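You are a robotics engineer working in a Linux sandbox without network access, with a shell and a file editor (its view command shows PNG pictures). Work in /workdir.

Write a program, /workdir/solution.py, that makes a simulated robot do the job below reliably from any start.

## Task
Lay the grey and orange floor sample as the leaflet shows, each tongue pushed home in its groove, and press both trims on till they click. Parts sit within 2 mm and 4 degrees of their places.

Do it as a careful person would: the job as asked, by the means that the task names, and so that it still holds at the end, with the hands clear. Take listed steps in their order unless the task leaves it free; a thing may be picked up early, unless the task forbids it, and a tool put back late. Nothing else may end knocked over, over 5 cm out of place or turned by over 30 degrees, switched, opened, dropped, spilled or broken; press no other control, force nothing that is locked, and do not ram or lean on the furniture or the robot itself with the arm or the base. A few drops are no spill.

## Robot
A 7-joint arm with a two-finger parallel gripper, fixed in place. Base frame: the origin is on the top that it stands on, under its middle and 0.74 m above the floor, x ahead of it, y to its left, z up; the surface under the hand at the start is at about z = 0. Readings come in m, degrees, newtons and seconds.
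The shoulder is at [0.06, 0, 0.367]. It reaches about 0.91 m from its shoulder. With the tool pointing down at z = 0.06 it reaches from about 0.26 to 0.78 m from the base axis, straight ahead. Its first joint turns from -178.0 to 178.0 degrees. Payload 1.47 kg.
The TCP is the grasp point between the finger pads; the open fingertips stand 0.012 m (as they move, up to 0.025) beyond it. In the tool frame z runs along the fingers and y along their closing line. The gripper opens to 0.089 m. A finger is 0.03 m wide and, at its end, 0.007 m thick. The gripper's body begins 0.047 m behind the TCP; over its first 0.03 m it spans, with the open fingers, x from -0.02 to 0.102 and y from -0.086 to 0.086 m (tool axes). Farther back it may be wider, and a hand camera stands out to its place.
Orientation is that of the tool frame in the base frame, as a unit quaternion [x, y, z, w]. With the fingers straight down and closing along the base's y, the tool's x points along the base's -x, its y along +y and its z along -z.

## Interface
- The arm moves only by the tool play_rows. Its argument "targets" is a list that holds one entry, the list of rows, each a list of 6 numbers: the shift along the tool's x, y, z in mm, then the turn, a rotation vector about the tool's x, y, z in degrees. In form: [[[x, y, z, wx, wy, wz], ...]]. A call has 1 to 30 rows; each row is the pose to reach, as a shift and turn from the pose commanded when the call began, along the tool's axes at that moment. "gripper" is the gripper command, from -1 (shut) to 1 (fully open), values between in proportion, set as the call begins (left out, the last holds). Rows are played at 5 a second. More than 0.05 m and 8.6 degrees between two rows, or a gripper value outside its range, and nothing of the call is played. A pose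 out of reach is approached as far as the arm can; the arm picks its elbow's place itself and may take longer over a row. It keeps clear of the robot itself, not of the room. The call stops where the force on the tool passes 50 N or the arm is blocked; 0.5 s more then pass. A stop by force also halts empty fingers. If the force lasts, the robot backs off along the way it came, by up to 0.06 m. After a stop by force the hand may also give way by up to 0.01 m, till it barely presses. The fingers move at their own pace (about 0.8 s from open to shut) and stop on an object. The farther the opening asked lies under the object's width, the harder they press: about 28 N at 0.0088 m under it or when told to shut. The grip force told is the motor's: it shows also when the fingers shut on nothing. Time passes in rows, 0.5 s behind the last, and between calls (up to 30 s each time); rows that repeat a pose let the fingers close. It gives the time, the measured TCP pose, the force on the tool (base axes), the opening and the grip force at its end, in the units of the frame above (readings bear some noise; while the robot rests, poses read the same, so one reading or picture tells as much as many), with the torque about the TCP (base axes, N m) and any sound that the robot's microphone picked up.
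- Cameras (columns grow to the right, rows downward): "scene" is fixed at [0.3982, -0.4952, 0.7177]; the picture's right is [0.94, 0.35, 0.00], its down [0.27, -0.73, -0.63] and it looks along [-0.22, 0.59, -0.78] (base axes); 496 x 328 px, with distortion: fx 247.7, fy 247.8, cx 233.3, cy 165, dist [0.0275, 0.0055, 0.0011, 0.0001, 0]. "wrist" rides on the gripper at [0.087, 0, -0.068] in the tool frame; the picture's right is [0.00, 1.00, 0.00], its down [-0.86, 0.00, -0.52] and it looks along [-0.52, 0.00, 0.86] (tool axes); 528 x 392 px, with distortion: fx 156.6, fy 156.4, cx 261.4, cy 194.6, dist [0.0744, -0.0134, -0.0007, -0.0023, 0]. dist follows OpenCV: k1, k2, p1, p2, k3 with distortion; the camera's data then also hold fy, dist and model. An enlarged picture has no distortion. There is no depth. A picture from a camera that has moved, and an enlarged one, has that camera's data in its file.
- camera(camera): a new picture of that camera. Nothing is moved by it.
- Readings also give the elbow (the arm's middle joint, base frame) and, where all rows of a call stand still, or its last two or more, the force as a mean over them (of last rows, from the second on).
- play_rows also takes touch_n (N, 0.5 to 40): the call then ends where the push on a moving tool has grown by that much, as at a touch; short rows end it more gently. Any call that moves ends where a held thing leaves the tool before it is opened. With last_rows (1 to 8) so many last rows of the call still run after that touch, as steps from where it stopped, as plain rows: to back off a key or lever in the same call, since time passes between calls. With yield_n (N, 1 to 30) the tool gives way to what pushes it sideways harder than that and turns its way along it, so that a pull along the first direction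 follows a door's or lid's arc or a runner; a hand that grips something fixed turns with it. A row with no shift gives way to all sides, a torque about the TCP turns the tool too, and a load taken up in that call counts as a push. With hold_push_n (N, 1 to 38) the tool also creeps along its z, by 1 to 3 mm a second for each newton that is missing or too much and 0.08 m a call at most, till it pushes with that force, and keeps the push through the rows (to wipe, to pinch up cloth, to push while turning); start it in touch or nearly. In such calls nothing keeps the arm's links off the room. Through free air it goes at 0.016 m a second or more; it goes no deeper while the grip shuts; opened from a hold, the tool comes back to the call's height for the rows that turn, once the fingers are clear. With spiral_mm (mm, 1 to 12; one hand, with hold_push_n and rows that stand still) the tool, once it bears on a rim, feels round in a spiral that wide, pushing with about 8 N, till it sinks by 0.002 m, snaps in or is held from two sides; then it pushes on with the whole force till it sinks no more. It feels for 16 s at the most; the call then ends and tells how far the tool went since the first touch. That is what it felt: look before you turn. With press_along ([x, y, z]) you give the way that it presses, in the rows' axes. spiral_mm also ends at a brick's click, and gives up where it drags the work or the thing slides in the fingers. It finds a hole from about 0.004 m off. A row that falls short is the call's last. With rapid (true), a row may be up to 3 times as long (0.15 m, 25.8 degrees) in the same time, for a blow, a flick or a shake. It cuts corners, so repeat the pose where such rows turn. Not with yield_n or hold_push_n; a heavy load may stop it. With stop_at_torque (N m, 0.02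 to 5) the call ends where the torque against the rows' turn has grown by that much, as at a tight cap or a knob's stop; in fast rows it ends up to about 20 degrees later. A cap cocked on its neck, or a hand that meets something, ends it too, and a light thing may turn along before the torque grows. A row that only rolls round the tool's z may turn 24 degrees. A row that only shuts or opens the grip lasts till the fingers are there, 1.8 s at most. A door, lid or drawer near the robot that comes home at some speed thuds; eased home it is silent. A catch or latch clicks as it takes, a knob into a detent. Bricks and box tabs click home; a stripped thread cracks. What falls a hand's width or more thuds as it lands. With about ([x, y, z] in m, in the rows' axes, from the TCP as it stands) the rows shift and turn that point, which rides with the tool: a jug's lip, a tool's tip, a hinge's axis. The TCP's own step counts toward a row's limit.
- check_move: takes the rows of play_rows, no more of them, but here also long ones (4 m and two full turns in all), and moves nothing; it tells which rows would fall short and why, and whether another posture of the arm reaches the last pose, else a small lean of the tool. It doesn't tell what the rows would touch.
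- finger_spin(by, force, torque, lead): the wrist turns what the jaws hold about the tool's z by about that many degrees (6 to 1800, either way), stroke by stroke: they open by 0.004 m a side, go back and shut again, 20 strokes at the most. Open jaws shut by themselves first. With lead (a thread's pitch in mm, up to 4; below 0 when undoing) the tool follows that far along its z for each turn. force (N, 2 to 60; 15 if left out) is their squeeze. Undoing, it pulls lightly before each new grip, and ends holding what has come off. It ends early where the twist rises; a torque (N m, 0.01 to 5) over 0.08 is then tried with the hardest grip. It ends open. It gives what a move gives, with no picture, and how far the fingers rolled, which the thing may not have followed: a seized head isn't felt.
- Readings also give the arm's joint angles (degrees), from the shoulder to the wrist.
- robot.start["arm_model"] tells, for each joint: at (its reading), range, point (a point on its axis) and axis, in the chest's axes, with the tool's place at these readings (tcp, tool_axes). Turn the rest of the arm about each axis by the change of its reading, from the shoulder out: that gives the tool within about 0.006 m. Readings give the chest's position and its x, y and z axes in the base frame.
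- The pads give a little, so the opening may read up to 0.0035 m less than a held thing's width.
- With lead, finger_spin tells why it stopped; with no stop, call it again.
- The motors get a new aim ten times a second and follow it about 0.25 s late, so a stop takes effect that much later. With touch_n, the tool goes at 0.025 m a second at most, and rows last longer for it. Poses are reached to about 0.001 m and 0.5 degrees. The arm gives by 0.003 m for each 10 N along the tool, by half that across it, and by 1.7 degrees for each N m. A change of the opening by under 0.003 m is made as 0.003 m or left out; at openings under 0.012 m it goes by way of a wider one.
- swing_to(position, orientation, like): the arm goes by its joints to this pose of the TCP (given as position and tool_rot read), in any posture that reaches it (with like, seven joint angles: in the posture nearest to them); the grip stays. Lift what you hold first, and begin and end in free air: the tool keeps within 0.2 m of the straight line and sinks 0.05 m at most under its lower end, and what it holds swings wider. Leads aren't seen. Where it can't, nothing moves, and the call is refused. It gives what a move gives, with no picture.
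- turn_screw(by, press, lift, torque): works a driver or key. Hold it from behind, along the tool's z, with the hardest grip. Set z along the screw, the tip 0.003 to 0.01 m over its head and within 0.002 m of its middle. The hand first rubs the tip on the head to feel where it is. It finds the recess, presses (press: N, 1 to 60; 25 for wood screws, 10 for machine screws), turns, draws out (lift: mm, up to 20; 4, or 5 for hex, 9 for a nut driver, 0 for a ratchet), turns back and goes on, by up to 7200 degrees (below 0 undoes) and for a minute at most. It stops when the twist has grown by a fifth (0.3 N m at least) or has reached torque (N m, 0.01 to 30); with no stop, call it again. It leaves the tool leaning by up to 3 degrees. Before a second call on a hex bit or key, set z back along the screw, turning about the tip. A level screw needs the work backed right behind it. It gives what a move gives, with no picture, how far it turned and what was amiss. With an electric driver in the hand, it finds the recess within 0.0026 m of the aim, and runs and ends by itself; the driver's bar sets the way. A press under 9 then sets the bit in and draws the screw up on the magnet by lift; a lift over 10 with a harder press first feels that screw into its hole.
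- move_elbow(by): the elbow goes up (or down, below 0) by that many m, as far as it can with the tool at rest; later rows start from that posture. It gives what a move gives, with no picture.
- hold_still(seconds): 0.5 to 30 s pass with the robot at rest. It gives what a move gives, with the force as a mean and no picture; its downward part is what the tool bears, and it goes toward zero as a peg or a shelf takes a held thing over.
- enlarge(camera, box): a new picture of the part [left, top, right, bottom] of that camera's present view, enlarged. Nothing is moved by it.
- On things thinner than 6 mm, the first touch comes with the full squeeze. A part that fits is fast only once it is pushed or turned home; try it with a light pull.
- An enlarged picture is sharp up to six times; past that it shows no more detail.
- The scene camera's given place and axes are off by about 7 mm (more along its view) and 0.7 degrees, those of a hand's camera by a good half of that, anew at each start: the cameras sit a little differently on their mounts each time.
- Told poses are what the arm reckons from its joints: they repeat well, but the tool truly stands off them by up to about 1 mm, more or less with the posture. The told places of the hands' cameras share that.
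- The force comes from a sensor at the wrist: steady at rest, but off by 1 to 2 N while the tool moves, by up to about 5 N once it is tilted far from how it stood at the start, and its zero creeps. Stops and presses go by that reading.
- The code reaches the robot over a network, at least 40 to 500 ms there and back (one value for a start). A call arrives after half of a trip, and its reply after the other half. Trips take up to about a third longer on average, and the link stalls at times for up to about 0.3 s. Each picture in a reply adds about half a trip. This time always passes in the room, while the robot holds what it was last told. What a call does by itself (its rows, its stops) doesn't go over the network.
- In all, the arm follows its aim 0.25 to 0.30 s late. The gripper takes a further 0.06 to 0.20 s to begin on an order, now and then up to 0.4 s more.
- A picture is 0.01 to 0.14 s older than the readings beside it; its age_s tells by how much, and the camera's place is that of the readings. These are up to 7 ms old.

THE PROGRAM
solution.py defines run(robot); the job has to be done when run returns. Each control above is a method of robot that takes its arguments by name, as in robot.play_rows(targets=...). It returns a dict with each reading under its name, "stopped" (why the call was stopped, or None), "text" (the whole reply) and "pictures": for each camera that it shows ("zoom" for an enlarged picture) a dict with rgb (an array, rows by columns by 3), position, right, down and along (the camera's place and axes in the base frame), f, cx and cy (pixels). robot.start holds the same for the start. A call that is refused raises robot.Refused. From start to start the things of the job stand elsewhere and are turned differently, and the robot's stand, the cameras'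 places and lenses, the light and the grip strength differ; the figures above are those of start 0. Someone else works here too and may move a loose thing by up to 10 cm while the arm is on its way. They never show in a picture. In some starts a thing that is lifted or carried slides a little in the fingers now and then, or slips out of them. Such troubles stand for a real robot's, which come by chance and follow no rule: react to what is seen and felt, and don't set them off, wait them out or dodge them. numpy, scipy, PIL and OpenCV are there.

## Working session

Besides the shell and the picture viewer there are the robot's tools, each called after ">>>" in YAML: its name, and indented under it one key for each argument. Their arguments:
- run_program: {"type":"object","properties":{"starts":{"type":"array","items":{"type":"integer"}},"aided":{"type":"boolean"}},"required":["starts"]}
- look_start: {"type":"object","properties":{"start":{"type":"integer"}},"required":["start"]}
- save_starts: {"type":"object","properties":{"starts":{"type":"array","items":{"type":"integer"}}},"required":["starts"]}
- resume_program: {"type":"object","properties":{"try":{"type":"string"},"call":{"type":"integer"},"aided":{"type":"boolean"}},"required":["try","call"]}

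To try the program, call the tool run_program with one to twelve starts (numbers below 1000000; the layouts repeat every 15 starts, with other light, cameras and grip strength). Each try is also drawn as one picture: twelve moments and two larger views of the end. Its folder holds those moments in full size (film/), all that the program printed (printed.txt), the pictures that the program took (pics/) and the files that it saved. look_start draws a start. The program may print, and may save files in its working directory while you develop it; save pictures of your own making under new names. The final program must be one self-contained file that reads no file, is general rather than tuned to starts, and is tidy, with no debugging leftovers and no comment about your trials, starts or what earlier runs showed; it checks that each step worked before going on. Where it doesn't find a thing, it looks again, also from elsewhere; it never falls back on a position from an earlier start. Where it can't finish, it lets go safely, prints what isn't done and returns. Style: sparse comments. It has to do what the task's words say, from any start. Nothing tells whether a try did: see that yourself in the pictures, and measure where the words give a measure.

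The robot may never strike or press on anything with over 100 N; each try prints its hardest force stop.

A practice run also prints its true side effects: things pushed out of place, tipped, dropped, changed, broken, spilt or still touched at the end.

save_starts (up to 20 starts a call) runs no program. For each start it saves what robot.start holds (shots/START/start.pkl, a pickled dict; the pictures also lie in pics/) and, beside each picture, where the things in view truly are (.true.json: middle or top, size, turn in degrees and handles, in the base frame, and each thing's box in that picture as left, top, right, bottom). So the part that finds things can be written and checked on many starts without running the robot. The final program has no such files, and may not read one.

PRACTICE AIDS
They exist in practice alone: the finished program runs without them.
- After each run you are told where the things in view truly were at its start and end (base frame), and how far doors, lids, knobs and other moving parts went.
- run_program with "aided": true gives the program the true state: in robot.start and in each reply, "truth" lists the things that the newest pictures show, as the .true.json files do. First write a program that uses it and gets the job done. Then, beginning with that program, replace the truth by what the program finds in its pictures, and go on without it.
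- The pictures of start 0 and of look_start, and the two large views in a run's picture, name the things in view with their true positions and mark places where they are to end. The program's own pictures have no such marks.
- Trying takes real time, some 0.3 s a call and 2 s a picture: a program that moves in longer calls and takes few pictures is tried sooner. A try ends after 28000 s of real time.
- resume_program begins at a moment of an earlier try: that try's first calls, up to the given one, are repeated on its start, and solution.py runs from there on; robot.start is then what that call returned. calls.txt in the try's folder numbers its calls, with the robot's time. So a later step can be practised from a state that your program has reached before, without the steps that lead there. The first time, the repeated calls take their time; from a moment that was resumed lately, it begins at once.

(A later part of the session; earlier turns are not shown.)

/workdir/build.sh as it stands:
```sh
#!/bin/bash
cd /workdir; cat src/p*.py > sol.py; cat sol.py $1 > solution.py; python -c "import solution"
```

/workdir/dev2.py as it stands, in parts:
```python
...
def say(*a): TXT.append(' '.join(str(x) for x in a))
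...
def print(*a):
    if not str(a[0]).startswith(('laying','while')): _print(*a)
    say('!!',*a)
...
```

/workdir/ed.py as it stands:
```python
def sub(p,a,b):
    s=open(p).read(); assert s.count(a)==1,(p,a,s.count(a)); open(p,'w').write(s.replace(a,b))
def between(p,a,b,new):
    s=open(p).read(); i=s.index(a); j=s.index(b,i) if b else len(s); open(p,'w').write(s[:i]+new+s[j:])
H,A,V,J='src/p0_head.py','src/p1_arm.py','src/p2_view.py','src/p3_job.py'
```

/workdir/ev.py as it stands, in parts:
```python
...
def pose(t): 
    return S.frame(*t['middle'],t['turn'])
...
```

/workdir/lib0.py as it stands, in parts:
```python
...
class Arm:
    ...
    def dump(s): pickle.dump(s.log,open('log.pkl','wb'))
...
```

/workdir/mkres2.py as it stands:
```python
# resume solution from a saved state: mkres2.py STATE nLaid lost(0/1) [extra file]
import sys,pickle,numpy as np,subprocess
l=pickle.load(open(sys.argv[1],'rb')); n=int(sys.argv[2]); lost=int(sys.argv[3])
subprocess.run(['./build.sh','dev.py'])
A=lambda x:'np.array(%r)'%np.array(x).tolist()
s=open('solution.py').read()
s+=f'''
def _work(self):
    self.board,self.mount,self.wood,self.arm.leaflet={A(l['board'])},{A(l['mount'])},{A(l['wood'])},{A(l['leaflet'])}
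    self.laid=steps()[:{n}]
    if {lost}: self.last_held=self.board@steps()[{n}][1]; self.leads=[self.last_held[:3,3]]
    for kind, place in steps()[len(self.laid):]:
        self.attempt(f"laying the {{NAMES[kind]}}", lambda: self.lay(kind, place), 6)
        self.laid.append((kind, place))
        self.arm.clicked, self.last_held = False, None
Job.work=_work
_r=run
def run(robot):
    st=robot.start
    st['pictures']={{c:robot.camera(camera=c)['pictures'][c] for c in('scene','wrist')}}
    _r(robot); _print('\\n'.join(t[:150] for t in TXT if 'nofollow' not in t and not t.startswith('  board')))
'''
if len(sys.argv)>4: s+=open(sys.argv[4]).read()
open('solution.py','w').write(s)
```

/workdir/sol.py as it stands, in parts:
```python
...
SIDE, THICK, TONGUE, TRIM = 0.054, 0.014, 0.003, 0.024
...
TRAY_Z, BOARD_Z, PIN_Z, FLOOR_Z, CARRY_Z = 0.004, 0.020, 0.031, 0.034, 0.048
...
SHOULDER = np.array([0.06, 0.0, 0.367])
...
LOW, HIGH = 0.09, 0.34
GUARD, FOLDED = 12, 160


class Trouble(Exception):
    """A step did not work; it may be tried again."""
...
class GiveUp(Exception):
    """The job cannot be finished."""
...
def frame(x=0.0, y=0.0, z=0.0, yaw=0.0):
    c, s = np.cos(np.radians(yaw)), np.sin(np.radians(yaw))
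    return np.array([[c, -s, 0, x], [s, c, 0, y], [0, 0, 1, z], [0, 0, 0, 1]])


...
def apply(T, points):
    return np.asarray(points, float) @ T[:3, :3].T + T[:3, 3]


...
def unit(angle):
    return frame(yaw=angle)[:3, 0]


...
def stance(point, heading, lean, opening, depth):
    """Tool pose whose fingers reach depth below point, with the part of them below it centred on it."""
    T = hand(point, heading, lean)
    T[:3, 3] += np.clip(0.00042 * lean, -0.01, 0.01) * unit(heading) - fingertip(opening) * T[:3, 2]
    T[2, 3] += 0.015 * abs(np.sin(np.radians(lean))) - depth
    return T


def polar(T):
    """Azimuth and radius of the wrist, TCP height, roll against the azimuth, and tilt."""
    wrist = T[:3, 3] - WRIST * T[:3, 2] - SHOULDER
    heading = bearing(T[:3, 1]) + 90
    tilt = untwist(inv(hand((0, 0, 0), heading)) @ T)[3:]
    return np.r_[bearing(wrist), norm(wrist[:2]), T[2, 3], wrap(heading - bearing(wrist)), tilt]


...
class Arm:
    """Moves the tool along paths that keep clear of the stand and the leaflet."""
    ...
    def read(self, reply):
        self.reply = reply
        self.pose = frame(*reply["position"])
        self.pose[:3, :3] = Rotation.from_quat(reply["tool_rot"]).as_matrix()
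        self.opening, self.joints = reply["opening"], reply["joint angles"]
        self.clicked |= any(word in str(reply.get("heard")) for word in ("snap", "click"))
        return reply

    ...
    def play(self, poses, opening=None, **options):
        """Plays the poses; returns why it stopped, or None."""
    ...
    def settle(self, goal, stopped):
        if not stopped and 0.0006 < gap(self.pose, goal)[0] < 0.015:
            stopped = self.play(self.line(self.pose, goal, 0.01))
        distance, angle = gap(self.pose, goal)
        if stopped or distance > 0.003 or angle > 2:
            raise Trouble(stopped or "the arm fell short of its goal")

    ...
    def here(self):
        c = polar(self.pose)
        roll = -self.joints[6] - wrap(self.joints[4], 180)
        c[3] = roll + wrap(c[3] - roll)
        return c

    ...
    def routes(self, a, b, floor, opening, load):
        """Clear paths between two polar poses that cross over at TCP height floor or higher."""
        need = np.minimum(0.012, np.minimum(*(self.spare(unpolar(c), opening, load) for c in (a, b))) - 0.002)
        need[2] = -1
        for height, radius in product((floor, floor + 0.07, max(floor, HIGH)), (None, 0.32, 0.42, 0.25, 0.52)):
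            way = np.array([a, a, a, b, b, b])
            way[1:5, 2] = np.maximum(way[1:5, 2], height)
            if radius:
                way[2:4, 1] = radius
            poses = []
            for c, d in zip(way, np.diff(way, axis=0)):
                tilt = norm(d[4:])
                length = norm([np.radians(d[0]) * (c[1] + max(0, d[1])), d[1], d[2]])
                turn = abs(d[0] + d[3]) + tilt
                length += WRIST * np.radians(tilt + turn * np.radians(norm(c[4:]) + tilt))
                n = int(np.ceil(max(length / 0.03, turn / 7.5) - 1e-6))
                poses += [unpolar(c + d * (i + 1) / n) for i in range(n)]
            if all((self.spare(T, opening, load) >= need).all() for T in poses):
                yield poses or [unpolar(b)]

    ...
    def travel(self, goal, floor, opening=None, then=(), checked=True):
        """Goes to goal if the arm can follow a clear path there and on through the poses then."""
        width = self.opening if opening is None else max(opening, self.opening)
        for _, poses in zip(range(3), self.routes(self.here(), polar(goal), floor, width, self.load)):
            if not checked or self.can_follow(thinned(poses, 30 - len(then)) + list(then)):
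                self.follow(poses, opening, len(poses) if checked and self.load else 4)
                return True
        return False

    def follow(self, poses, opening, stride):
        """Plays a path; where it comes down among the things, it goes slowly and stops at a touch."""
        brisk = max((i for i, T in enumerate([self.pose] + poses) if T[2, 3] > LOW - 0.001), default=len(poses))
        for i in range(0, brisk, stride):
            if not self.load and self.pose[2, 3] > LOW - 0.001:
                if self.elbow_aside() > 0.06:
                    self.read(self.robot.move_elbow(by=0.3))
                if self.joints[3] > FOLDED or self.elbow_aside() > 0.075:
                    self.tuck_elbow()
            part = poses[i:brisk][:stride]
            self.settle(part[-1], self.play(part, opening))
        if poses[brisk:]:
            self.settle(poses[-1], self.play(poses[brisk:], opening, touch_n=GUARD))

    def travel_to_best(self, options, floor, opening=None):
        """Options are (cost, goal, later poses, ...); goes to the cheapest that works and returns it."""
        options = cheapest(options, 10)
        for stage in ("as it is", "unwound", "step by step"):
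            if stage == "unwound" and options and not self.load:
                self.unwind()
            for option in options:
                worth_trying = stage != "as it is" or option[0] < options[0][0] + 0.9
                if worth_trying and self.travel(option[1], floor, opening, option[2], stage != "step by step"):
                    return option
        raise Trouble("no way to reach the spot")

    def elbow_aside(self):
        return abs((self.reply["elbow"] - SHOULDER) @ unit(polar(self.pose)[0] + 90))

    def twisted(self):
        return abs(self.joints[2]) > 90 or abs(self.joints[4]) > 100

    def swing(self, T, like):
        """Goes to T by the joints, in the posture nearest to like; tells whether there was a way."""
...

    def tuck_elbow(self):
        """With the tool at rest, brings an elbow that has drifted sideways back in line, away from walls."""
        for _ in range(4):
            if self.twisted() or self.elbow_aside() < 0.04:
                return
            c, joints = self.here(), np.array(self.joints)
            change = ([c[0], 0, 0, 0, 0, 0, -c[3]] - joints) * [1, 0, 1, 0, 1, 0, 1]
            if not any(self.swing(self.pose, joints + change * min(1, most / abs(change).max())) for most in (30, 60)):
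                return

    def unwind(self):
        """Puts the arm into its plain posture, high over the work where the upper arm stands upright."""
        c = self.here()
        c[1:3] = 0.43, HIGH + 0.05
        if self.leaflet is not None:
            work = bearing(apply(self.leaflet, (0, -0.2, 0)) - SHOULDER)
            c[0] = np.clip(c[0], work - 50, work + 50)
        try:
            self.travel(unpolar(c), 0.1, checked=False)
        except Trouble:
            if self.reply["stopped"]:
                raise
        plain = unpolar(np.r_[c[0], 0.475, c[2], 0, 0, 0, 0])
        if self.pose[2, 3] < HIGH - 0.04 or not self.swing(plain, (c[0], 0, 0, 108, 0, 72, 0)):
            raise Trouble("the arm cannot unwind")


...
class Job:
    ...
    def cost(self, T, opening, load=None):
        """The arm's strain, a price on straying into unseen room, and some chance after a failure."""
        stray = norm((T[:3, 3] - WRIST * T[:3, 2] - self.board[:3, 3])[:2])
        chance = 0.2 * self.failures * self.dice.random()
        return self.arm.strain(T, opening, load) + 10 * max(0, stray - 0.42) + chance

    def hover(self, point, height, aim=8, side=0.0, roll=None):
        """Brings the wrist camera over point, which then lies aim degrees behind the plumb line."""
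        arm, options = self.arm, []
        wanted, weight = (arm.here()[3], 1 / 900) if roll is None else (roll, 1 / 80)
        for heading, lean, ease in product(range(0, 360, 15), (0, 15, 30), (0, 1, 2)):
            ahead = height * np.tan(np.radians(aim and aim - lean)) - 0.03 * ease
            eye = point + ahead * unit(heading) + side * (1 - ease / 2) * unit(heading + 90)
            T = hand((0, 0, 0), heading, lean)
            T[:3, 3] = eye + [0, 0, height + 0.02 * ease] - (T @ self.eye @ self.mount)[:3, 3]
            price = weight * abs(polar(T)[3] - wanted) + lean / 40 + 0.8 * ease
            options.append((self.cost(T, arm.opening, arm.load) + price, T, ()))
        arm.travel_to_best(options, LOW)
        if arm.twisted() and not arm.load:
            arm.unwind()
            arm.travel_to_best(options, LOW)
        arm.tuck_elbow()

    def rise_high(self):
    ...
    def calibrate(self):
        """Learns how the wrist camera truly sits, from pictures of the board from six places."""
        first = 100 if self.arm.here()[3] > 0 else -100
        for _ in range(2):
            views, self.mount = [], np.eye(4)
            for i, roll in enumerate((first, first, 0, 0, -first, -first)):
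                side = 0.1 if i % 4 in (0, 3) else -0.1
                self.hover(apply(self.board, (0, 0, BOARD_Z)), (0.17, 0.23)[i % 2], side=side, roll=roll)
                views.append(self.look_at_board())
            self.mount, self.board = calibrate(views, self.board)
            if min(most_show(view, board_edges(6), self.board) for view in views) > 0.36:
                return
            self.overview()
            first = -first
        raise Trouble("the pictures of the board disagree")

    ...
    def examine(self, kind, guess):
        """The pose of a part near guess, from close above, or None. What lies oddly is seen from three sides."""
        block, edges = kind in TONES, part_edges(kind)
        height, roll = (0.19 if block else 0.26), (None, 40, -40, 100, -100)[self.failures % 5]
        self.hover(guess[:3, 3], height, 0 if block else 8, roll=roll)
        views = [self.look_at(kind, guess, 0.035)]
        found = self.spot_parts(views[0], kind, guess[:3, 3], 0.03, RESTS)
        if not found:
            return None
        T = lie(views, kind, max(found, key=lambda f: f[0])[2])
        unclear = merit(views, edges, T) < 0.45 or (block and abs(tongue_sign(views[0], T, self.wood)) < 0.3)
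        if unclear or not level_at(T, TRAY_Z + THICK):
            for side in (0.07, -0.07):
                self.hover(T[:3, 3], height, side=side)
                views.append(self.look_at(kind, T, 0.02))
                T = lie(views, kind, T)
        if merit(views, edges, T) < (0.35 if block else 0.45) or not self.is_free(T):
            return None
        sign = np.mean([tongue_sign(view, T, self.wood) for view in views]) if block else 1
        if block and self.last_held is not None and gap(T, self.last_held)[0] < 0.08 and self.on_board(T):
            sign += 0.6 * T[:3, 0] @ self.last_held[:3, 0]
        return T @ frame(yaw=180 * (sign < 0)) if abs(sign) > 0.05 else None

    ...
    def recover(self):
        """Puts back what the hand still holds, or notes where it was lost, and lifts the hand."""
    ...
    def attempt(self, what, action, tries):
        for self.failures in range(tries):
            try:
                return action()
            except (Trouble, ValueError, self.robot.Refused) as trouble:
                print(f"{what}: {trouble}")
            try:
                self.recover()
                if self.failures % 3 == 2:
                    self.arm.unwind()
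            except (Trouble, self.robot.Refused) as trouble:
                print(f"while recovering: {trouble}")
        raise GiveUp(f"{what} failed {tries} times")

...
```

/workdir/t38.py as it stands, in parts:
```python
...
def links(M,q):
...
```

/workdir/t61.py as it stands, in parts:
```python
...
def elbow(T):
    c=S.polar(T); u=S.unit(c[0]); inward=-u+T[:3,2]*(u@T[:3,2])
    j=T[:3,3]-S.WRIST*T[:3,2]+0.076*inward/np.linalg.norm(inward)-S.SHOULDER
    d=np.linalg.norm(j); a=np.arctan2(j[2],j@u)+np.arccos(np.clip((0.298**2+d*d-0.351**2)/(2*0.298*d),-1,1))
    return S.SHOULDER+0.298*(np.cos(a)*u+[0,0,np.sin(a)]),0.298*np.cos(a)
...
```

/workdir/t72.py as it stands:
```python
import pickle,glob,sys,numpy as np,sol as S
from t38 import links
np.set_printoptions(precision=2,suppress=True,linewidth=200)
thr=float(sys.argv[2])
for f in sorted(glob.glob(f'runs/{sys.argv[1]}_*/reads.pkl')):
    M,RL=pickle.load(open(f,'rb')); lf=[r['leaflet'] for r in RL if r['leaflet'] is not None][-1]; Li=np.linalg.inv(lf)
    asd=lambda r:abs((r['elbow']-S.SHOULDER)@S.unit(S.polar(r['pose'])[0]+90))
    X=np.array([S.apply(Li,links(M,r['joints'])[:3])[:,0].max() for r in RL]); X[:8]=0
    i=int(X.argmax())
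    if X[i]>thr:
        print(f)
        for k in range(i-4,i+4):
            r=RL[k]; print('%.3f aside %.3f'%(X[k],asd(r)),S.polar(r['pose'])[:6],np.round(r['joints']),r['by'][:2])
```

View /workdir/runs/052_start226/film.png

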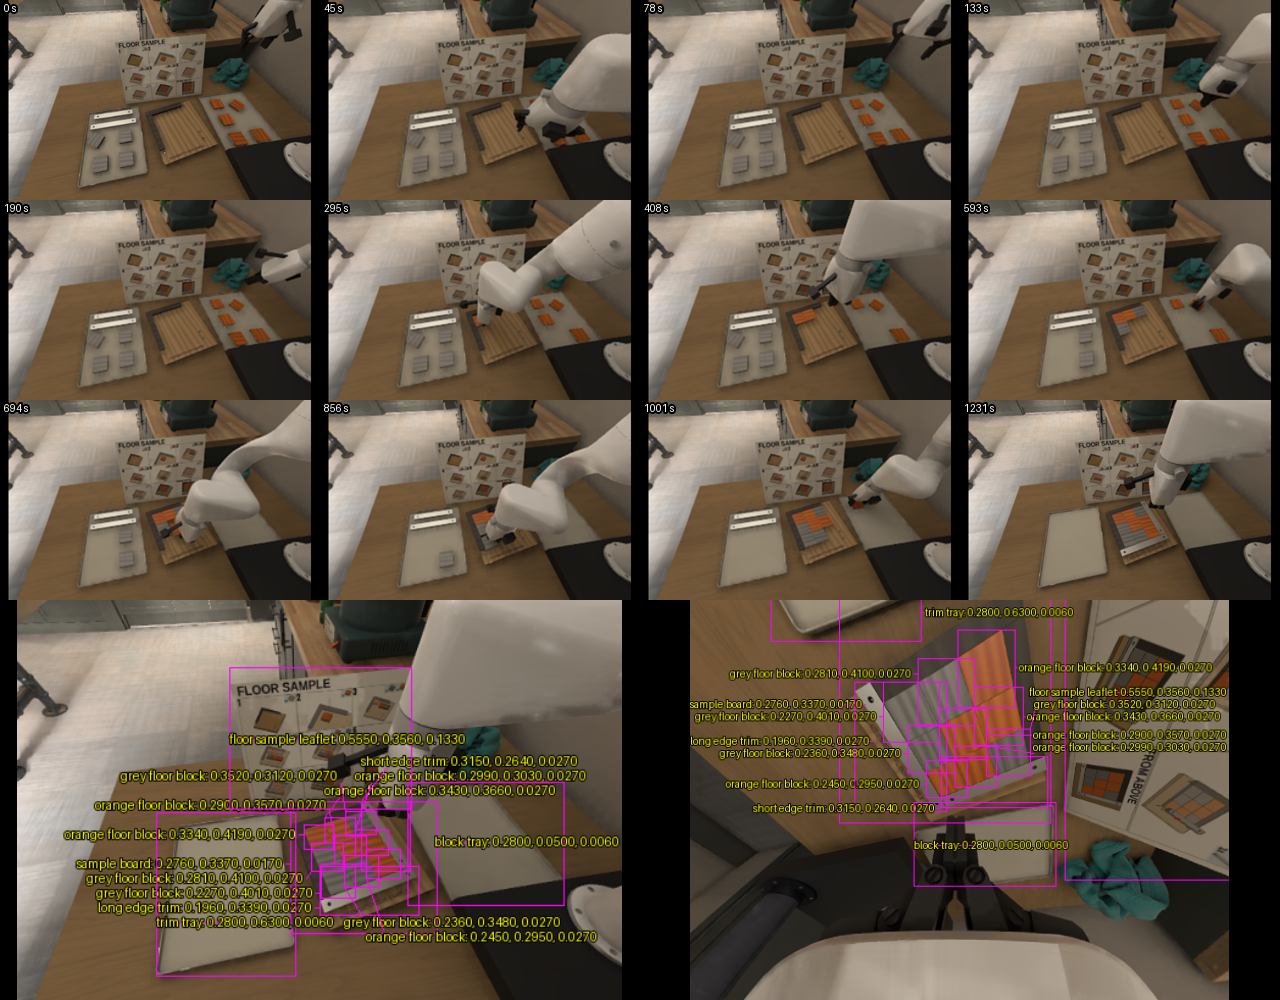

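```bash
cd /workdir && cp sol.py solution.py && cat >> solution.py <<'EOF'

np.set_printoptions(precision=3,suppress=True,linewidth=200)
def run(robot):
    a=Arm(robot)
    print('P',a.pose[:3,3],'c',np.round(a.here(),2),'J',np.round(a.joints),'E',np.array(a.reply['elbow']),'aside %.3f'%a.elbow_aside(),a.reply['stopped'])
EOF
cp solution.py probe2.py; for f in runs/052_start226/pics/{1[4-9],2[0-2]}*_zoom.json; do python -c "
import json,sys; d=json.load(open('$f')); print('$f'[-14:],[round(x,3) for x in d['position']])"; done; cat runs/052_start226/printed.txt
```

```text
/170_zoom.json [0.263, 0.132, 0.396]
/175_zoom.json [0.295, 0.106, 0.397]
laying the orange block: stopped in row 6: the held thing left the tool; the commanded pose is now the measured one
laying the orange block: stopped in row 3: the arm was blocked (forearm on something outside); the commanded pose is now the measured one
laying the orange block: stopped in row 7: the held thing left the tool; the commanded pose is now the measured one
The floor sample is laid and both trims have clicked on.Traceback (most recent call last):
  File "<string>", line 2, in <module>
    import json,sys; d=json.load(open('runs/052_start226/pics/2[0-2]*_zoom.json')); print('runs/052_start226/pics/2[0-2]*_zoom.json'[-14:],[round(x,3) for x in d['position']])
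                                 ~~~~^^^^^^^^^^^^^^^^^^^^^^^^^^^^^^^^^^^^^^^^^^^^
FileNotFoundError: [Errno 2] No such file or directory: 'runs/052_start226/pics/2[0-2]*_zoom.json'
```

>>> resume_program:
  try: "052_start226"
  call: 173

```text
start 226: the program ran to its end; ended at 190 s after 0 calls; force stops 0; side effects: none; picture: runs/053_start226/film.png
truly, at the start (base frame, m): sample board middle [0.276, 0.337, 0.017], turned -80.0 degrees; orange floor block middle [0.189, 0.102, 0.011], turned -90.0 degrees; orange floor block middle [0.185, 0.002, 0.011], turned 0.0 degrees; grey floor block middle [0.189, 0.682, 0.011], turned -90.0 degrees; grey floor block middle [0.189, 0.582, 0.011], turned -90.0 degrees; orange floor block middle [0.282, 0.098, 0.011], turned 180.0 degrees; orange floor block middle [0.35, 0.004, 0.011], turned -149.0 degrees; grey floor block middle [0.286, 0.708, 0.011], turned -32.0 degrees; grey floor block middle [0.282, 0.582, 0.011], turned -90.0 degrees; orange floor block middle [0.375, 0.098, 0.011], turned 180.0 degrees; long edge trim middle [0.35, 0.63, 0.011], turned -90.0 degrees; short edge trim middle [0.402, 0.63, 0.011], turned 0.0 degrees; teal t-shirt middle [0.569, -0.089, 0.035], its own corners (two of the hem, then the upper outer ends) [[0.593, -0.149, 0.001], [0.546, -0.098, 0.001], [0.58, 0.017, 0.001], [0.608, -0.064, 0.001]], the middle of its top edge [0.59, -0.073, 0.077], 17% lying open; block tray middle [0.28, 0.05, 0.006], turned -90.0 degrees; floor sample leaflet middle [0.555, 0.356, 0.133], turned -91.0 degrees
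truly, at the end (base frame, m): sample board middle [0.276, 0.337, 0.017], turned -80.0 degrees; orange floor block middle [0.189, 0.102, 0.011], turned -90.0 degrees; orange floor block middle [0.186, 0.002, 0.011], turned -3.0 degrees; grey floor block middle [0.189, 0.682, 0.011], turned -90.0 degrees; grey floor block middle [0.189, 0.582, 0.011], turned -90.0 degrees; orange floor block middle [0.282, 0.098, 0.011], turned 180.0 degrees; orange floor block middle [0.35, 0.004, 0.011], turned -149.0 degrees; grey floor block middle [0.286, 0.708, 0.011], turned -32.0 degrees; grey floor block middle [0.282, 0.582, 0.011], turned -90.0 degrees; orange floor block middle [0.375, 0.098, 0.011], turned 180.0 degrees; long edge trim middle [0.35, 0.63, 0.011], turned -90.0 degrees; short edge trim middle [0.402, 0.63, 0.011], turned 0.0 degrees; block tray middle [0.28, 0.05, 0.006], turned -90.0 degrees; teal t-shirt middle [0.569, -0.089, 0.035], its own corners (two of the hem, then the upper outer ends) [[0.593, -0.149, 0.001], [0.546, -0.098, 0.001], [0.58, 0.017, 0.001], [0.608, -0.064, 0.001]], the middle of its top edge [0.59, -0.073, 0.077], 17% lying open; floor sample leaflet middle [0.555, 0.356, 0.133], turned -91.0 degrees
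truly, parts that move: polisher switch turns from -24 (shut) to 24 (open) degrees: -24 at the start, -24 to -24 on the way, -24 at the end
P [ 0.382 -0.005  0.157] c [-22.17   0.26   0.16  73.33  -0.22  29.69  -0.06] J [-124.   39.   88.  168.  -44.   13.  -45.] E [ 0.001 -0.183  0.595] aside 0.192 stopped in row 3: the arm was blocked (forearm on something outside); the commanded pose is now the measured one
```

>>> resume_program:
  try: "052_start226"
  call: 169

```text
start 226: the program ran to its end; ended at 182 s after 0 calls; force stops 0; side effects: none; picture: runs/054_start226/film.png
truly, at the start (base frame, m): sample board middle [0.276, 0.337, 0.017], turned -80.0 degrees; orange floor block middle [0.189, 0.102, 0.011], turned -90.0 degrees; orange floor block middle [0.185, 0.002, 0.011], turned 0.0 degrees; grey floor block middle [0.189, 0.682, 0.011], turned -90.0 degrees; grey floor block middle [0.189, 0.582, 0.011], turned -90.0 degrees; orange floor block middle [0.282, 0.098, 0.011], turned 180.0 degrees; orange floor block middle [0.35, 0.004, 0.011], turned -149.0 degrees; grey floor block middle [0.286, 0.708, 0.011], turned -32.0 degrees; grey floor block middle [0.282, 0.582, 0.011], turned -90.0 degrees; orange floor block middle [0.375, 0.098, 0.011], turned 180.0 degrees; long edge trim middle [0.35, 0.63, 0.011], turned -90.0 degrees; short edge trim middle [0.402, 0.63, 0.011], turned 0.0 degrees; teal t-shirt middle [0.569, -0.089, 0.035], its own corners (two of the hem, then the upper outer ends) [[0.593, -0.149, 0.001], [0.546, -0.098, 0.001], [0.58, 0.017, 0.001], [0.608, -0.064, 0.001]], the middle of its top edge [0.59, -0.073, 0.077], 17% lying open; block tray middle [0.28, 0.05, 0.006], turned -90.0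 degrees; floor sample leaflet middle [0.555, 0.356, 0.133], turned -91.0 degrees
truly, at the end (base frame, m): sample board middle [0.276, 0.337, 0.017], turned -80.0 degrees; orange floor block middle [0.189, 0.102, 0.011], turned -90.0 degrees; orange floor block middle [0.186, 0.002, 0.011], turned -3.0 degrees; grey floor block middle [0.189, 0.682, 0.011], turned -90.0 degrees; grey floor block middle [0.189, 0.582, 0.011], turned -90.0 degrees; orange floor block middle [0.282, 0.098, 0.011], turned 180.0 degrees; orange floor block middle [0.35, 0.004, 0.011], turned -149.0 degrees; grey floor block middle [0.286, 0.708, 0.011], turned -32.0 degrees; grey floor block middle [0.282, 0.582, 0.011], turned -90.0 degrees; orange floor block middle [0.375, 0.098, 0.011], turned 180.0 degrees; long edge trim middle [0.35, 0.63, 0.011], turned -90.0 degrees; short edge trim middle [0.402, 0.63, 0.011], turned 0.0 degrees; teal t-shirt middle [0.569, -0.089, 0.035], its own corners (two of the hem, then the upper outer ends) [[0.593, -0.149, 0.001], [0.546, -0.098, 0.001], [0.58, 0.017, 0.001], [0.608, -0.064, 0.001]], the middle of its top edge [0.59, -0.073, 0.077], 17% lying open; block tray middle [0.28, 0.05, 0.006], turned -90.0 degrees; floor sample leaflet middle [0.555, 0.356, 0.133], turned -91.0 degrees
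truly, parts that move: polisher switch turns from -24 (shut) to 24 (open) degrees: -24 at the start, -24 to -24 on the way, -24 at the end
P [ 0.468 -0.04   0.183] c [-14.98   0.3    0.18  31.64   0.35  30.4    0.1 ] J [-108.   17.   88.  161.  -26.   -6.  -14.] E [ 0.083 -0.098  0.647] aside 0.089 None
```

>>> resume_program:
  try: "052_start226"
  call: 160

```text
start 226: the program ran to its end; ended at 169 s after 0 calls; force stops 0; side effects: none; picture: runs/055_start226/film.png
truly, at the start (base frame, m): sample board middle [0.276, 0.337, 0.017], turned -80.0 degrees; orange floor block middle [0.189, 0.102, 0.011], turned -90.0 degrees; orange floor block middle [0.185, 0.002, 0.011], turned 0.0 degrees; grey floor block middle [0.189, 0.682, 0.011], turned -90.0 degrees; grey floor block middle [0.189, 0.582, 0.011], turned -90.0 degrees; orange floor block middle [0.282, 0.098, 0.011], turned 180.0 degrees; orange floor block middle [0.35, 0.004, 0.011], turned -149.0 degrees; grey floor block middle [0.286, 0.708, 0.011], turned -32.0 degrees; grey floor block middle [0.282, 0.582, 0.011], turned -90.0 degrees; orange floor block middle [0.375, 0.098, 0.011], turned 180.0 degrees; long edge trim middle [0.35, 0.63, 0.011], turned -90.0 degrees; short edge trim middle [0.402, 0.63, 0.011], turned 0.0 degrees; teal t-shirt middle [0.569, -0.089, 0.035], its own corners (two of the hem, then the upper outer ends) [[0.593, -0.149, 0.001], [0.546, -0.098, 0.001], [0.58, 0.017, 0.001], [0.608, -0.064, 0.001]], the middle of its top edge [0.59, -0.073, 0.077], 17% lying open; block tray middle [0.28, 0.05, 0.006], turned -90.0 degrees; floor sample leaflet middle [0.555, 0.356, 0.133], turned -91.0 degrees
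truly, at the end (base frame, m): sample board middle [0.276, 0.337, 0.017], turned -80.0 degrees; orange floor block middle [0.189, 0.102, 0.011], turned -90.0 degrees; orange floor block middle [0.186, 0.002, 0.011], turned -3.0 degrees; grey floor block middle [0.189, 0.682, 0.011], turned -90.0 degrees; grey floor block middle [0.189, 0.582, 0.011], turned -90.0 degrees; orange floor block middle [0.282, 0.098, 0.011], turned 180.0 degrees; orange floor block middle [0.35, 0.004, 0.011], turned -149.0 degrees; grey floor block middle [0.286, 0.708, 0.011], turned -32.0 degrees; grey floor block middle [0.282, 0.582, 0.011], turned -90.0 degrees; orange floor block middle [0.375, 0.098, 0.011], turned 180.0 degrees; long edge trim middle [0.35, 0.63, 0.011], turned -90.0 degrees; short edge trim middle [0.402, 0.63, 0.011], turned 0.0 degrees; block tray middle [0.28, 0.05, 0.006], turned -90.0 degrees; floor sample leaflet middle [0.555, 0.356, 0.133], turned -91.0 degrees; teal t-shirt middle [0.569, -0.089, 0.035], its own corners (two of the hem, then the upper outer ends) [[0.593, -0.149, 0.001], [0.546, -0.098, 0.001], [0.58, 0.017, 0.001], [0.608, -0.064, 0.001]], the middle of its top edge [0.59, -0.073, 0.077], 17% lying open
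truly, parts that move: polisher switch turns from -24 (shut) to 24 (open) degrees: -24 at the start, -24 to -24 on the way, -24 at the end
P [0.324 0.135 0.294] c [  32.38    0.42    0.29 -167.47    0.02   29.98    0.01] J [ 13.  -7.  19. 129.  -5.  87. 168.] E [0.07  0.02  0.664] aside 0.012 None
```

```bash
cd /workdir && cat > stress.py <<'EOF'

def _work(self):
    self.attempt("finding the board", self.survey, 2)
    arm=self.arm; rg=np.random.default_rng(int(self.robot.start['pictures']['wrist']['f']*1e3))
    trays=apply(arm.leaflet,[(0.27,-0.27,0),(-0.31,-0.27,0)])
    near=min(trays,key=lambda t:norm((t-SHOULDER)[:2]))
    jobs=[]
    while len(jobs)<40:
        close=rg.random()<.6
        p=(near if close else trays[rg.integers(2)])+np.r_[rg.uniform(-.13,.13,2),TRAY_Z+THICK]; r=norm((p-SHOULDER)[:2])
        if r<.125 or close and r>.24 or r>.76: continue
        jobs.append((p,(None,40,-40,100,-100)[rg.integers(5)],rg.integers(5),rg.choice([.07,-.07]),rg.uniform(0,360)))
    def go(p,roll,m,side,h):
        say('go',m,p,roll)
        if m==0: self.hover(p,0.38,roll=roll)
        elif m==1: self.hover(p,0.26,8,roll=roll)
        elif m==2: self.hover(p,0.19,side=side)
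        elif m==3: self.hover(p,0.19,0,roll=roll)
        else:
            self.hover(p,0.19,0,roll=roll)
            arm.travel_to_best([(self.cost(T,.068)+abs(l)/25,T,()) for t in (0,90,180,270) for l in (0,10,-10,18,-18,25,-25,32,40) for T in [frame(z=.075)@stance(p,h+t,l,.057,.012)]],LOW,.068)
    for j in jobs:
        try: self.attempt('laying stress',lambda:go(*j),1)
        except GiveUp as e: pass
    raise GiveUp('motion test only')
Job.work=_work
EOF
cat dev.py stress.py > dev2.py && ./build.sh dev2.py
cat > t73.py <<'EOF'
import pickle,glob,sys,numpy as np,sol as S
from t38 import links
for f in sorted(glob.glob(f'runs/{sys.argv[1]}_*/reads.pkl')):
    M,RL=pickle.load(open(f,'rb')); lf=[r['leaflet'] for r in RL if r['leaflet'] is not None][-1]; Li=np.linalg.inv(lf)
    RL=[r for r in RL if 'survey' not in r['by']][1:]
    asd=np.array([abs((r['elbow']-S.SHOULDER)@S.unit(S.polar(r['pose'])[0]+90)) for r in RL]); Q=np.array([r['joints'] for r in RL])
    X=np.array([S.apply(Li,links(M,r['joints'])[:3])[:,0].max() for r in RL])
    c=open(f.replace('reads.pkl','calls.txt')).read(); l=open(f.replace('reads.pkl','log.txt')).read()
    print(f.split('/')[1][9:],'sh %.2f'%S.apply(Li,S.SHOULDER)[0],'X max %.3f n>.5 %d'%(X.max(),(X>.5).sum()),'| aside max %.2f n>.1 %d'%(asd.max(),(asd>.1).sum()),'| j3>90 %d j5>100 %d of %d'%((abs(Q[:,2])>90).sum(),(abs(Q[:,4])>100).sum(),len(Q)),'| me',c.count('move_elbow'),'sw',c.count('swing_to'),'unw',l.count('unwind ['),'blocked',l.count('STOP'),'noway',l.count('no way'),'short',l.count('fell short'),'stray',l.count('stray'),'t',round(RL[-1]['clock']))
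EOF
```

```text
(no output)
```

>>> run_program:
  starts: [226,222,223,1]

```text
start 226: the program ran to its end; ended at 726 s after 759 calls; force stops 0; side effects: none; picture: runs/056_start226/film.png
truly, at the start (base frame, m): sample board middle [0.276, 0.337, 0.017], turned -80.0 degrees; orange floor block middle [0.189, 0.102, 0.011], turned -90.0 degrees; orange floor block middle [0.185, 0.002, 0.011], turned 0.0 degrees; grey floor block middle [0.189, 0.682, 0.011], turned -90.0 degrees; grey floor block middle [0.189, 0.582, 0.011], turned -90.0 degrees; orange floor block middle [0.282, 0.098, 0.011], turned 180.0 degrees; orange floor block middle [0.35, 0.004, 0.011], turned -149.0 degrees; grey floor block middle [0.286, 0.708, 0.011], turned -32.0 degrees; grey floor block middle [0.282, 0.582, 0.011], turned -90.0 degrees; orange floor block middle [0.375, 0.098, 0.011], turned 180.0 degrees; long edge trim middle [0.35, 0.63, 0.011], turned -90.0 degrees; short edge trim middle [0.402, 0.63, 0.011], turned 0.0 degrees; teal t-shirt middle [0.569, -0.089, 0.035], its own corners (two of the hem, then the upper outer ends) [[0.593, -0.149, 0.001], [0.546, -0.098, 0.001], [0.58, 0.017, 0.001], [0.608, -0.064, 0.001]], the middle of its top edge [0.59, -0.073, 0.077], 17% lying open; block tray middle [0.28, 0.05, 0.006], turned -90.0 degrees; floor sample leaflet middle [0.555, 0.356, 0.133], turned -91.0 degrees
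truly, at the end (base frame, m): sample board middle [0.276, 0.337, 0.017], turned -80.0 degrees; orange floor block middle [0.189, 0.102, 0.011], turned -90.0 degrees; orange floor block middle [0.185, 0.002, 0.011], turned 0.0 degrees; grey floor block middle [0.189, 0.682, 0.011], turned -90.0 degrees; grey floor block middle [0.189, 0.582, 0.011], turned -90.0 degrees; orange floor block middle [0.282, 0.098, 0.011], turned 180.0 degrees; orange floor block middle [0.35, 0.004, 0.011], turned -149.0 degrees; grey floor block middle [0.286, 0.708, 0.011], turned -32.0 degrees; grey floor block middle [0.282, 0.582, 0.011], turned -90.0 degrees; orange floor block middle [0.375, 0.098, 0.011], turned 180.0 degrees; long edge trim middle [0.35, 0.63, 0.011], turned -90.0 degrees; short edge trim middle [0.402, 0.63, 0.011], turned 0.0 degrees; block tray middle [0.28, 0.05, 0.006], turned -90.0 degrees; teal t-shirt middle [0.569, -0.089, 0.035], its own corners (two of the hem, then the upper outer ends) [[0.593, -0.149, 0.001], [0.546, -0.098, 0.001], [0.58, 0.017, 0.001], [0.608, -0.064, 0.001]], the middle of its top edge [0.59, -0.073, 0.077], 17% lying open; floor sample leaflet middle [0.555, 0.356, 0.133], turned -91.0 degrees
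truly, parts that move: polisher switch turns from -24 (shut) to 24 (open) degrees: -24 at the start, -24 to -24 on the way, -24 at the end
Stopped: motion test only. Not done: orange block, orange block, grey block, grey block, orange block, orange block, grey block, grey block, orange block, short trim, long trim.
cpu 19

start 222: the program ran to its end; ended at 872 s after 718 calls; force stops 0; side effects: none; picture: runs/056_start222/film.png
truly, at the start (base frame, m): sample board middle [0.324, 0.279, 0.017], turned -94.0 degrees; orange floor block middle [0.239, 0.052, 0.011], turned -90.0 degrees; orange floor block middle [0.282, -0.065, 0.011], turned 5.0 degrees; grey floor block middle [0.239, 0.632, 0.011], turned -90.0 degrees; grey floor block middle [0.239, 0.532, 0.011], turned -90.0 degrees; orange floor block middle [0.332, 0.048, 0.011], turned 180.0 degrees; orange floor block middle [0.371, -0.042, 0.011], turned -25.0 degrees; grey floor block middle [0.328, 0.632, 0.011], turned 0.0 degrees; grey floor block middle [0.332, 0.532, 0.011], turned -90.0 degrees; orange floor block middle [0.425, 0.048, 0.011], turned 180.0 degrees; long edge trim middle [0.4, 0.58, 0.011], turned -90.0 degrees; short edge trim middle [0.452, 0.58, 0.011], turned 0.0 degrees; trim tray middle [0.33, 0.58, 0.006], turned -90.0 degrees
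truly, at the end (base frame, m): sample board middle [0.324, 0.279, 0.017], turned -94.0 degrees; orange floor block middle [0.239, 0.052, 0.011], turned -90.0 degrees; orange floor block middle [0.282, -0.065, 0.011], turned 5.0 degrees; grey floor block middle [0.239, 0.632, 0.011], turned -90.0 degrees; grey floor block middle [0.239, 0.532, 0.011], turned -90.0 degrees; orange floor block middle [0.332, 0.048, 0.011], turned 180.0 degrees; orange floor block middle [0.371, -0.042, 0.011], turned -25.0 degrees; grey floor block middle [0.328, 0.632, 0.011], turned 0.0 degrees; grey floor block middle [0.332, 0.532, 0.011], turned -90.0 degrees; orange floor block middle [0.425, 0.048, 0.011], turned 180.0 degrees; long edge trim middle [0.4, 0.58, 0.011], turned -90.0 degrees; short edge trim middle [0.452, 0.58, 0.011], turned 0.0 degrees; trim tray middle [0.33, 0.58, 0.006], turned -90.0 degrees
truly, parts that move: polisher switch turns from -24 (shut) to 24 (open) degrees: -24 at the start, -24 to -24 on the way, -24 at the end
Stopped: motion test only. Not done: orange block, orange block, grey block, grey block, orange block, orange block, grey block, grey block, orange block, short trim, long trim.
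cpu 19

start 223: the program ran to its end; ended at 666 s after 710 calls; force stops 0; side effects: none; picture: runs/056_start223/film.png
truly, at the start (base frame, m): sample board middle [0.379, -0.294, 0.017], turned 178.0 degrees; orange floor block middle [0.152, -0.189, 0.011], turned 180.0 degrees; orange floor block middle [0.052, -0.185, 0.011], turned -90.0 degrees; grey floor block middle [0.732, -0.189, 0.011], turned 180.0 degrees; grey floor block middle [0.632, -0.189, 0.011], turned 180.0 degrees; orange floor block middle [0.148, -0.282, 0.011], turned 90.0 degrees; orange floor block middle [0.055, -0.37, 0.011], turned -109.0 degrees; grey floor block middle [0.732, -0.278, 0.011], turned -90.0 degrees; grey floor block middle [0.632, -0.282, 0.011], turned 180.0 degrees; orange floor block middle [0.148, -0.375, 0.011], turned 90.0 degrees; long edge trim middle [0.68, -0.35, 0.011], turned -180.0 degrees; short edge trim middle [0.68, -0.402, 0.011], turned -90.0 degrees; teal t-shirt middle [-0.039, -0.569, 0.035], its own corners (two of the hem, then the upper outer ends) [[-0.099, -0.593, 0.001], [-0.048, -0.546, 0.001], [0.067, -0.58, 0.001], [-0.014, -0.608, 0.001]], the middle of its top edge [-0.023, -0.59, 0.077], 17% lying open; block tray middle [0.1, -0.28, 0.006], turned 180.0 degrees; floor sample leaflet middle [0.39, -0.55, 0.133], turned -180.0 degrees
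truly, at the end (base frame, m): sample board middle [0.379, -0.294, 0.017], turned 178.0 degrees; orange floor block middle [0.152, -0.189, 0.011], turned 180.0 degrees; orange floor block middle [0.052, -0.185, 0.011], turned -90.0 degrees; grey floor block middle [0.732, -0.189, 0.011], turned 180.0 degrees; grey floor block middle [0.632, -0.189, 0.011], turned 180.0 degrees; orange floor block middle [0.148, -0.282, 0.011], turned 90.0 degrees; orange floor block middle [0.055, -0.37, 0.011], turned -109.0 degrees; grey floor block middle [0.732, -0.278, 0.011], turned -90.0 degrees; grey floor block middle [0.632, -0.282, 0.011], turned 180.0 degrees; orange floor block middle [0.148, -0.375, 0.011], turned 90.0 degrees; long edge trim middle [0.68, -0.35, 0.011], turned -180.0 degrees; short edge trim middle [0.68, -0.402, 0.011], turned -90.0 degrees; block tray middle [0.1, -0.28, 0.006], turned 180.0 degrees; teal t-shirt middle [-0.039, -0.569, 0.035], its own corners (two of the hem, then the upper outer ends) [[-0.099, -0.593, 0.001], [-0.048, -0.546, 0.001], [0.067, -0.58, 0.001], [-0.014, -0.608, 0.001]], the middle of its top edge [-0.023, -0.59, 0.077], 17% lying open; floor sample leaflet middle [0.39, -0.55, 0.133], turned -180.0 degrees
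Stopped: motion test only. Not done: orange block, orange block, grey block, grey block, orange block, orange block, grey block, grey block, orange block, short trim, long trim.
cpu 19

start 1: the program ran to its end; ended at 701 s after 752 calls; force stops 0; side effects: none; picture: runs/056_start1/film.png
truly, at the start (base frame, m): sample board middle [0.276, 0.337, 0.017], turned -80.0 degrees; orange floor block middle [0.189, 0.102, 0.011], turned -90.0 degrees; orange floor block middle [0.185, 0.002, 0.011], turned 0.0 degrees; grey floor block middle [0.189, 0.682, 0.011], turned -90.0 degrees; grey floor block middle [0.189, 0.582, 0.011], turned -90.0 degrees; orange floor block middle [0.282, 0.098, 0.011], turned 180.0 degrees; orange floor block middle [0.35, 0.004, 0.011], turned -149.0 degrees; grey floor block middle [0.286, 0.708, 0.011], turned -32.0 degrees; grey floor block middle [0.282, 0.582, 0.011], turned -90.0 degrees; orange floor block middle [0.375, 0.098, 0.011], turned 180.0 degrees; long edge trim middle [0.35, 0.63, 0.011], turned -90.0 degrees; short edge trim middle [0.402, 0.63, 0.011], turned 0.0 degrees
truly, at the end (base frame, m): sample board middle [0.276, 0.337, 0.017], turned -80.0 degrees; orange floor block middle [0.189, 0.102, 0.011], turned -90.0 degrees; orange floor block middle [0.185, 0.002, 0.011], turned 0.0 degrees; grey floor block middle [0.189, 0.682, 0.011], turned -90.0 degrees; grey floor block middle [0.189, 0.582, 0.011], turned -90.0 degrees; orange floor block middle [0.282, 0.098, 0.011], turned 180.0 degrees; orange floor block middle [0.35, 0.004, 0.011], turned -149.0 degrees; grey floor block middle [0.286, 0.708, 0.011], turned -32.0 degrees; grey floor block middle [0.282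, 0.582, 0.011], turned -90.0 degrees; orange floor block middle [0.375, 0.098, 0.011], turned 180.0 degrees; long edge trim middle [0.35, 0.63, 0.011], turned -90.0 degrees; short edge trim middle [0.402, 0.63, 0.011], turned 0.0 degrees; block tray middle [0.28, 0.05, 0.006], turned -90.0 degrees; teal t-shirt middle [0.569, -0.089, 0.035], its own corners (two of the hem, then the upper outer ends) [[0.593, -0.149, 0.001], [0.546, -0.098, 0.001], [0.58, 0.017, 0.001], [0.608, -0.064, 0.001]], the middle of its top edge [0.59, -0.073, 0.077], 17% lying open
Stopped: motion test only. Not done: orange block, orange block, grey block, grey block, orange block, orange block, grey block, grey block, orange block, short trim, long trim.
cpu 19
```

```bash
cd /workdir && python t73.py 056; grep "!!\|STOP" runs/056_*/log.txt | cut -c10-150 | sed 's/log.txt//' | sort | uniq -c | sort -rn | head -12;  python t72.py 056 0.51 | cut -c1-150
```

```text
1 sh 0.37 X max 0.498 n>.5 0 | aside max 0.09 n>.1 0 | j3>90 0 j5>100 0 of 541 | me 11 sw 27 unw 5 blocked 0 noway 1 short 0 stray 0 t 701
222 sh 0.28 X max 0.393 n>.5 0 | aside max 0.09 n>.1 0 | j3>90 0 j5>100 0 of 524 | me 10 sw 22 unw 4 blocked 0 noway 0 short 0 stray 0 t 872
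223 sh 0.33 X max 0.437 n>.5 0 | aside max 0.09 n>.1 0 | j3>90 0 j5>100 13 of 509 | me 9 sw 18 unw 5 blocked 0 noway 1 short 0 stray 0 t 666
226 sh 0.36 X max 0.506 n>.5 1 | aside max 0.11 n>.1 1 | j3>90 0 j5>100 0 of 562 | me 16 sw 23 unw 4 blocked 0 noway 2 short 0 stray 0 t 726
      2 start226/:!! laying stress: no way to reach the spot
      1 start226/:!! Stopped: motion test only. Not done: orange block, orange block, grey block, grey block, orange block, orange block, grey
      1 start223/:!! laying stress: no way to reach the spot
      1 start223/:!! Stopped: motion test only. Not done: orange block, orange block, grey block, grey block, orange block, orange block, grey
      1 start222/:!! Stopped: motion test only. Not done: orange block, orange block, grey block, grey block, orange block, orange block, grey
      1 start1/:!! laying stress: no way to reach the spot
      1 start1/:!! Stopped: motion test only. Not done: orange block, orange block, grey block, grey block, orange block, orange block, grey b
```

```bash
cd /workdir && cat > t74.py <<'EOF'
import pickle,glob,sys,numpy as np,sol as S
from scipy.spatial.transform import Rotation as R
np.set_printoptions(precision=3,suppress=True,linewidth=200)
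def fk(M,q):
    T=np.eye(4); P=np.array(M['point'])+[0,0,.367]; A=np.array(M['axis'])
    for i in range(7):
        G=np.eye(4); G[:3,:3]=R.from_rotvec(A[i]/np.linalg.norm(A[i])*(q[i]-M['at'][i]),degrees=True).as_matrix(); G[:3,3]=P[i]-G[:3,:3]@P[i]; T=T@G
    return S.apply(T,np.array(M['tcp'])+[0,0,.367])
rows=[]
for run in sys.argv[1:]:
  for f in sorted(glob.glob(f'runs/{run}_*/reads.pkl')):
    M,RL=pickle.load(open(f,'rb'))
    for p,r in zip(RL,RL[1:]):
        if r['by'][0] in('follow','tuck_elbow') or r['by'][0]=='swing' and r['by'][1]=='tuck_elbow':
            a,b=np.array(p['joints']),np.array(r['joints']); d=fk(M,(a+b)/2)-(fk(M,a)+fk(M,b))/2
            rows.append((r['by'][0]=='swing',np.linalg.norm(d)*1000,d[2]*1000,p['pose'][2,3],r['clock']-p['clock'],*a[1:5],*(b-a)[[0,2,4]]))
A=np.array(rows); np.set_printoptions(precision=2)
for k in (1,0):
    B=A[A[:,0]==k]; print(len(B),np.percentile(B[:,1],[50,90,99,100]),'sink',B[:,2].min(),'dt',np.percentile(B[:,4],[50,90,100])); print(B[np.argsort(-B[:,1])[:6],1:])
EOF
python t74.py 042 050 051 056
```

```text
284 [ 2.59  7.5  10.58 13.48] sink -9.420300034414659 dt [1.4 1.6 2.7]
[[ 13.48  12.64   0.14   2.7  -38.4  -63.6  172.4  -55.9  -36.8   49.    43.3 ]
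 [ 11.    -9.42   0.14   1.8   42.    24.9   93.   -21.7   22.3  -27.4   23.9 ]
 [ 10.8   -8.99   0.14   1.5   61.9   29.1   58.3  -27.9   14.1  -27.2   26.3 ]
 [ 10.53  -9.06   0.14   1.4   52.5   23.7   74.   -22.3   17.5  -26.1   24.1 ]
 [ 10.38  -8.91   0.14   1.3   52.9   23.8   73.4  -22.2   17.2  -25.9   24.  ]
 [ 10.03  -8.61   0.14   1.6   40.8   24.4   94.8  -20.6   21.8  -26.4   22.8 ]]
170 [ 1.02  3.22 32.18 55.74] sink -36.71230627039665 dt [1.2 1.5 6.5]
[[ 55.74 -36.71   0.1    2.6   25.4   63.5  158.6    1.1   70.7  -58.2   73.9 ]
 [ 33.5   31.75   0.34   5.5  -55.7  -56.1  135.1  -43.6  -50.6   34.    32.9 ]
 [ 31.59  30.21   0.34   6.2  -52.7   66.2  124.6   46.9   38.6  -21.3  -32.5 ]
 [ 31.48  30.11   0.34   5.6  -52.7   66.2  124.6   46.9   38.4  -21.2  -32.4 ]
 [ 19.43  19.05   0.34   6.5  -36.9  -63.6  126.7  -33.9  -36.1   26.6   22.8 ]
 [ 18.5  -14.6    0.14   1.5   37.    58.2  121.   -43.9   27.7  -30.2   27.  ]]
```

```bash
cd /workdir && cat > e73.py <<'EOF'
from ed import *
sub(A,'''                way[2:4, 1] = radius
''','''                way[2:4, 1] = radius
            if load is None and abs(b[3] - a[3]) > 60:
                # Leaning through a long roll would bring the hand in line with the forearm and throw the elbow.
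                way[2:4, 4:] = 0
''')
sub(A,"self.follow(poses, opening, len(poses) if checked and self.load else 4)","self.follow(poses, opening, not (checked and self.load))")
between(A,'    def follow(self','    def travel_to_best','''    def follow(self, poses, opening, stepwise):
        """Plays a path; where it comes down among the things, it goes slowly and stops at a touch."""
        count = max((i for i, T in enumerate([self.pose] + poses) if T[2, 3] > LOW - 0.001), default=len(poses))
        brisk, slow, aside = poses[:count], poses[count:], np.inf
        while brisk:
            if not self.load and self.pose[2, 3] > LOW - 0.001:
                self.tuck_elbow()
                before, aside = aside, self.elbow_aside()
                if aside > max(before, ASTRAY):
                    raise Trouble("the elbow strays sideways")
            stride = (2 if self.joints[3] > FOLDED else 4) if stepwise else len(brisk)
            part, brisk = brisk[:stride], brisk[stride:]
            self.settle(part[-1], self.play(part, opening))
        if slow:
            self.settle(slow[-1], self.play(slow, opening, touch_n=GUARD))

''')
between(A,'    def tuck_elbow(self','    def unwind','''    def tuck_elbow(self):
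        """With the tool at rest, brings an elbow that has drifted sideways back in line, away from walls."""
        for _ in range(4):
            c, joints = self.here(), np.array(self.joints)
            if self.twisted() or self.elbow_aside() < 0.04 and abs(joints[2]) < 35:
                break
            change = ([c[0], 0, 0, 0, 0, 0, -c[3]] - joints) * [1, 0, 1, 0, 1, 0, 1]
            any(self.swing(self.pose, joints + change * min(1, most / abs(change).max())) for most in (30, 60))
            if abs(self.joints - joints).max() < 5:
                break
        if self.elbow_aside() > 0.06:
            self.read(self.robot.move_elbow(by=0.3))

''')
sub(A,'''            any(self.swing(self.pose, joints + change * min(1, most / abs(change).max())) for most in (30, 60))
''','''            for most in (30, 60):
                if self.swing(self.pose, joints + change * min(1, most / abs(change).max())):
                    break
''')
sub(H,'GUARD, FOLDED = 12, 160\n','GUARD, FOLDED, ASTRAY = 12, 160, 0.1\n')
sub(J,'''        arm.travel_to_best(options, LOW)
        if arm.twisted() and not arm.load:
            arm.unwind()
            arm.travel_to_best(options, LOW)
        arm.tuck_elbow()
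''','''        for _ in range(2):
            if arm.twisted() and not arm.load:
                arm.unwind()
            arm.travel_to_best(options, LOW)
            if arm.load or not arm.twisted():
                break
        arm.tuck_elbow()
''')
sub(J,"(None, 40, -40, 100, -100)[self.failures % 5]","(None, None, 40, -40, 100, -100)[self.failures % 6]")
sub(J,'''                if self.failures % 3 == 2:
''','''                if self.failures % 3 == 2 or self.arm.elbow_aside() > ASTRAY:
''')
EOF
cp -r src src_052; python e73.py; ./build.sh; awk 'length>120' sol.py
python - <<'EOF'
import pickle
L=pickle.load(open('runs/056_start226/log.pkl','rb')); M,RL=pickle.load(open('runs/056_start226/reads.pkl','rb'))
l=dict(L[-1]); l['leaflet']=RL[-1]['leaflet']; del l['pic']; pickle.dump(l,open('v/st226.pkl','wb'))
EOF
cat > x226.py <<'EOF'
def _work(self,w=_work):
    l=pickle.loads(ST); self.board,self.wood,self.arm.leaflet=l['board'],l['wood'],l['leaflet']
    arm=self.arm; p=np.array([.186,.002,.018])
    home=arm.pose.copy()
    for roll in (40,100,140,-40):
        self.failures=1
        try:
            self.hover(p,0.19,0,roll=roll); say('at',roll,arm.here(),np.round(arm.joints))
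            arm.travel_to_best([(0,home,())],LOW); say('back',arm.here(),np.round(arm.joints))
        except Trouble as e: say('!!',e); self.recover()
    raise GiveUp('motion test only')
Job.work=_work
EOF
python - <<'EOF'
import pickle
s=open('x226.py').read(); open('x226b.py','w').write('ST=%r\n'%open('v/st226.pkl','rb').read()+s)
EOF
python mkres2.py v/st226.pkl 0 0 x226b.py
```

```text
(no output)
```

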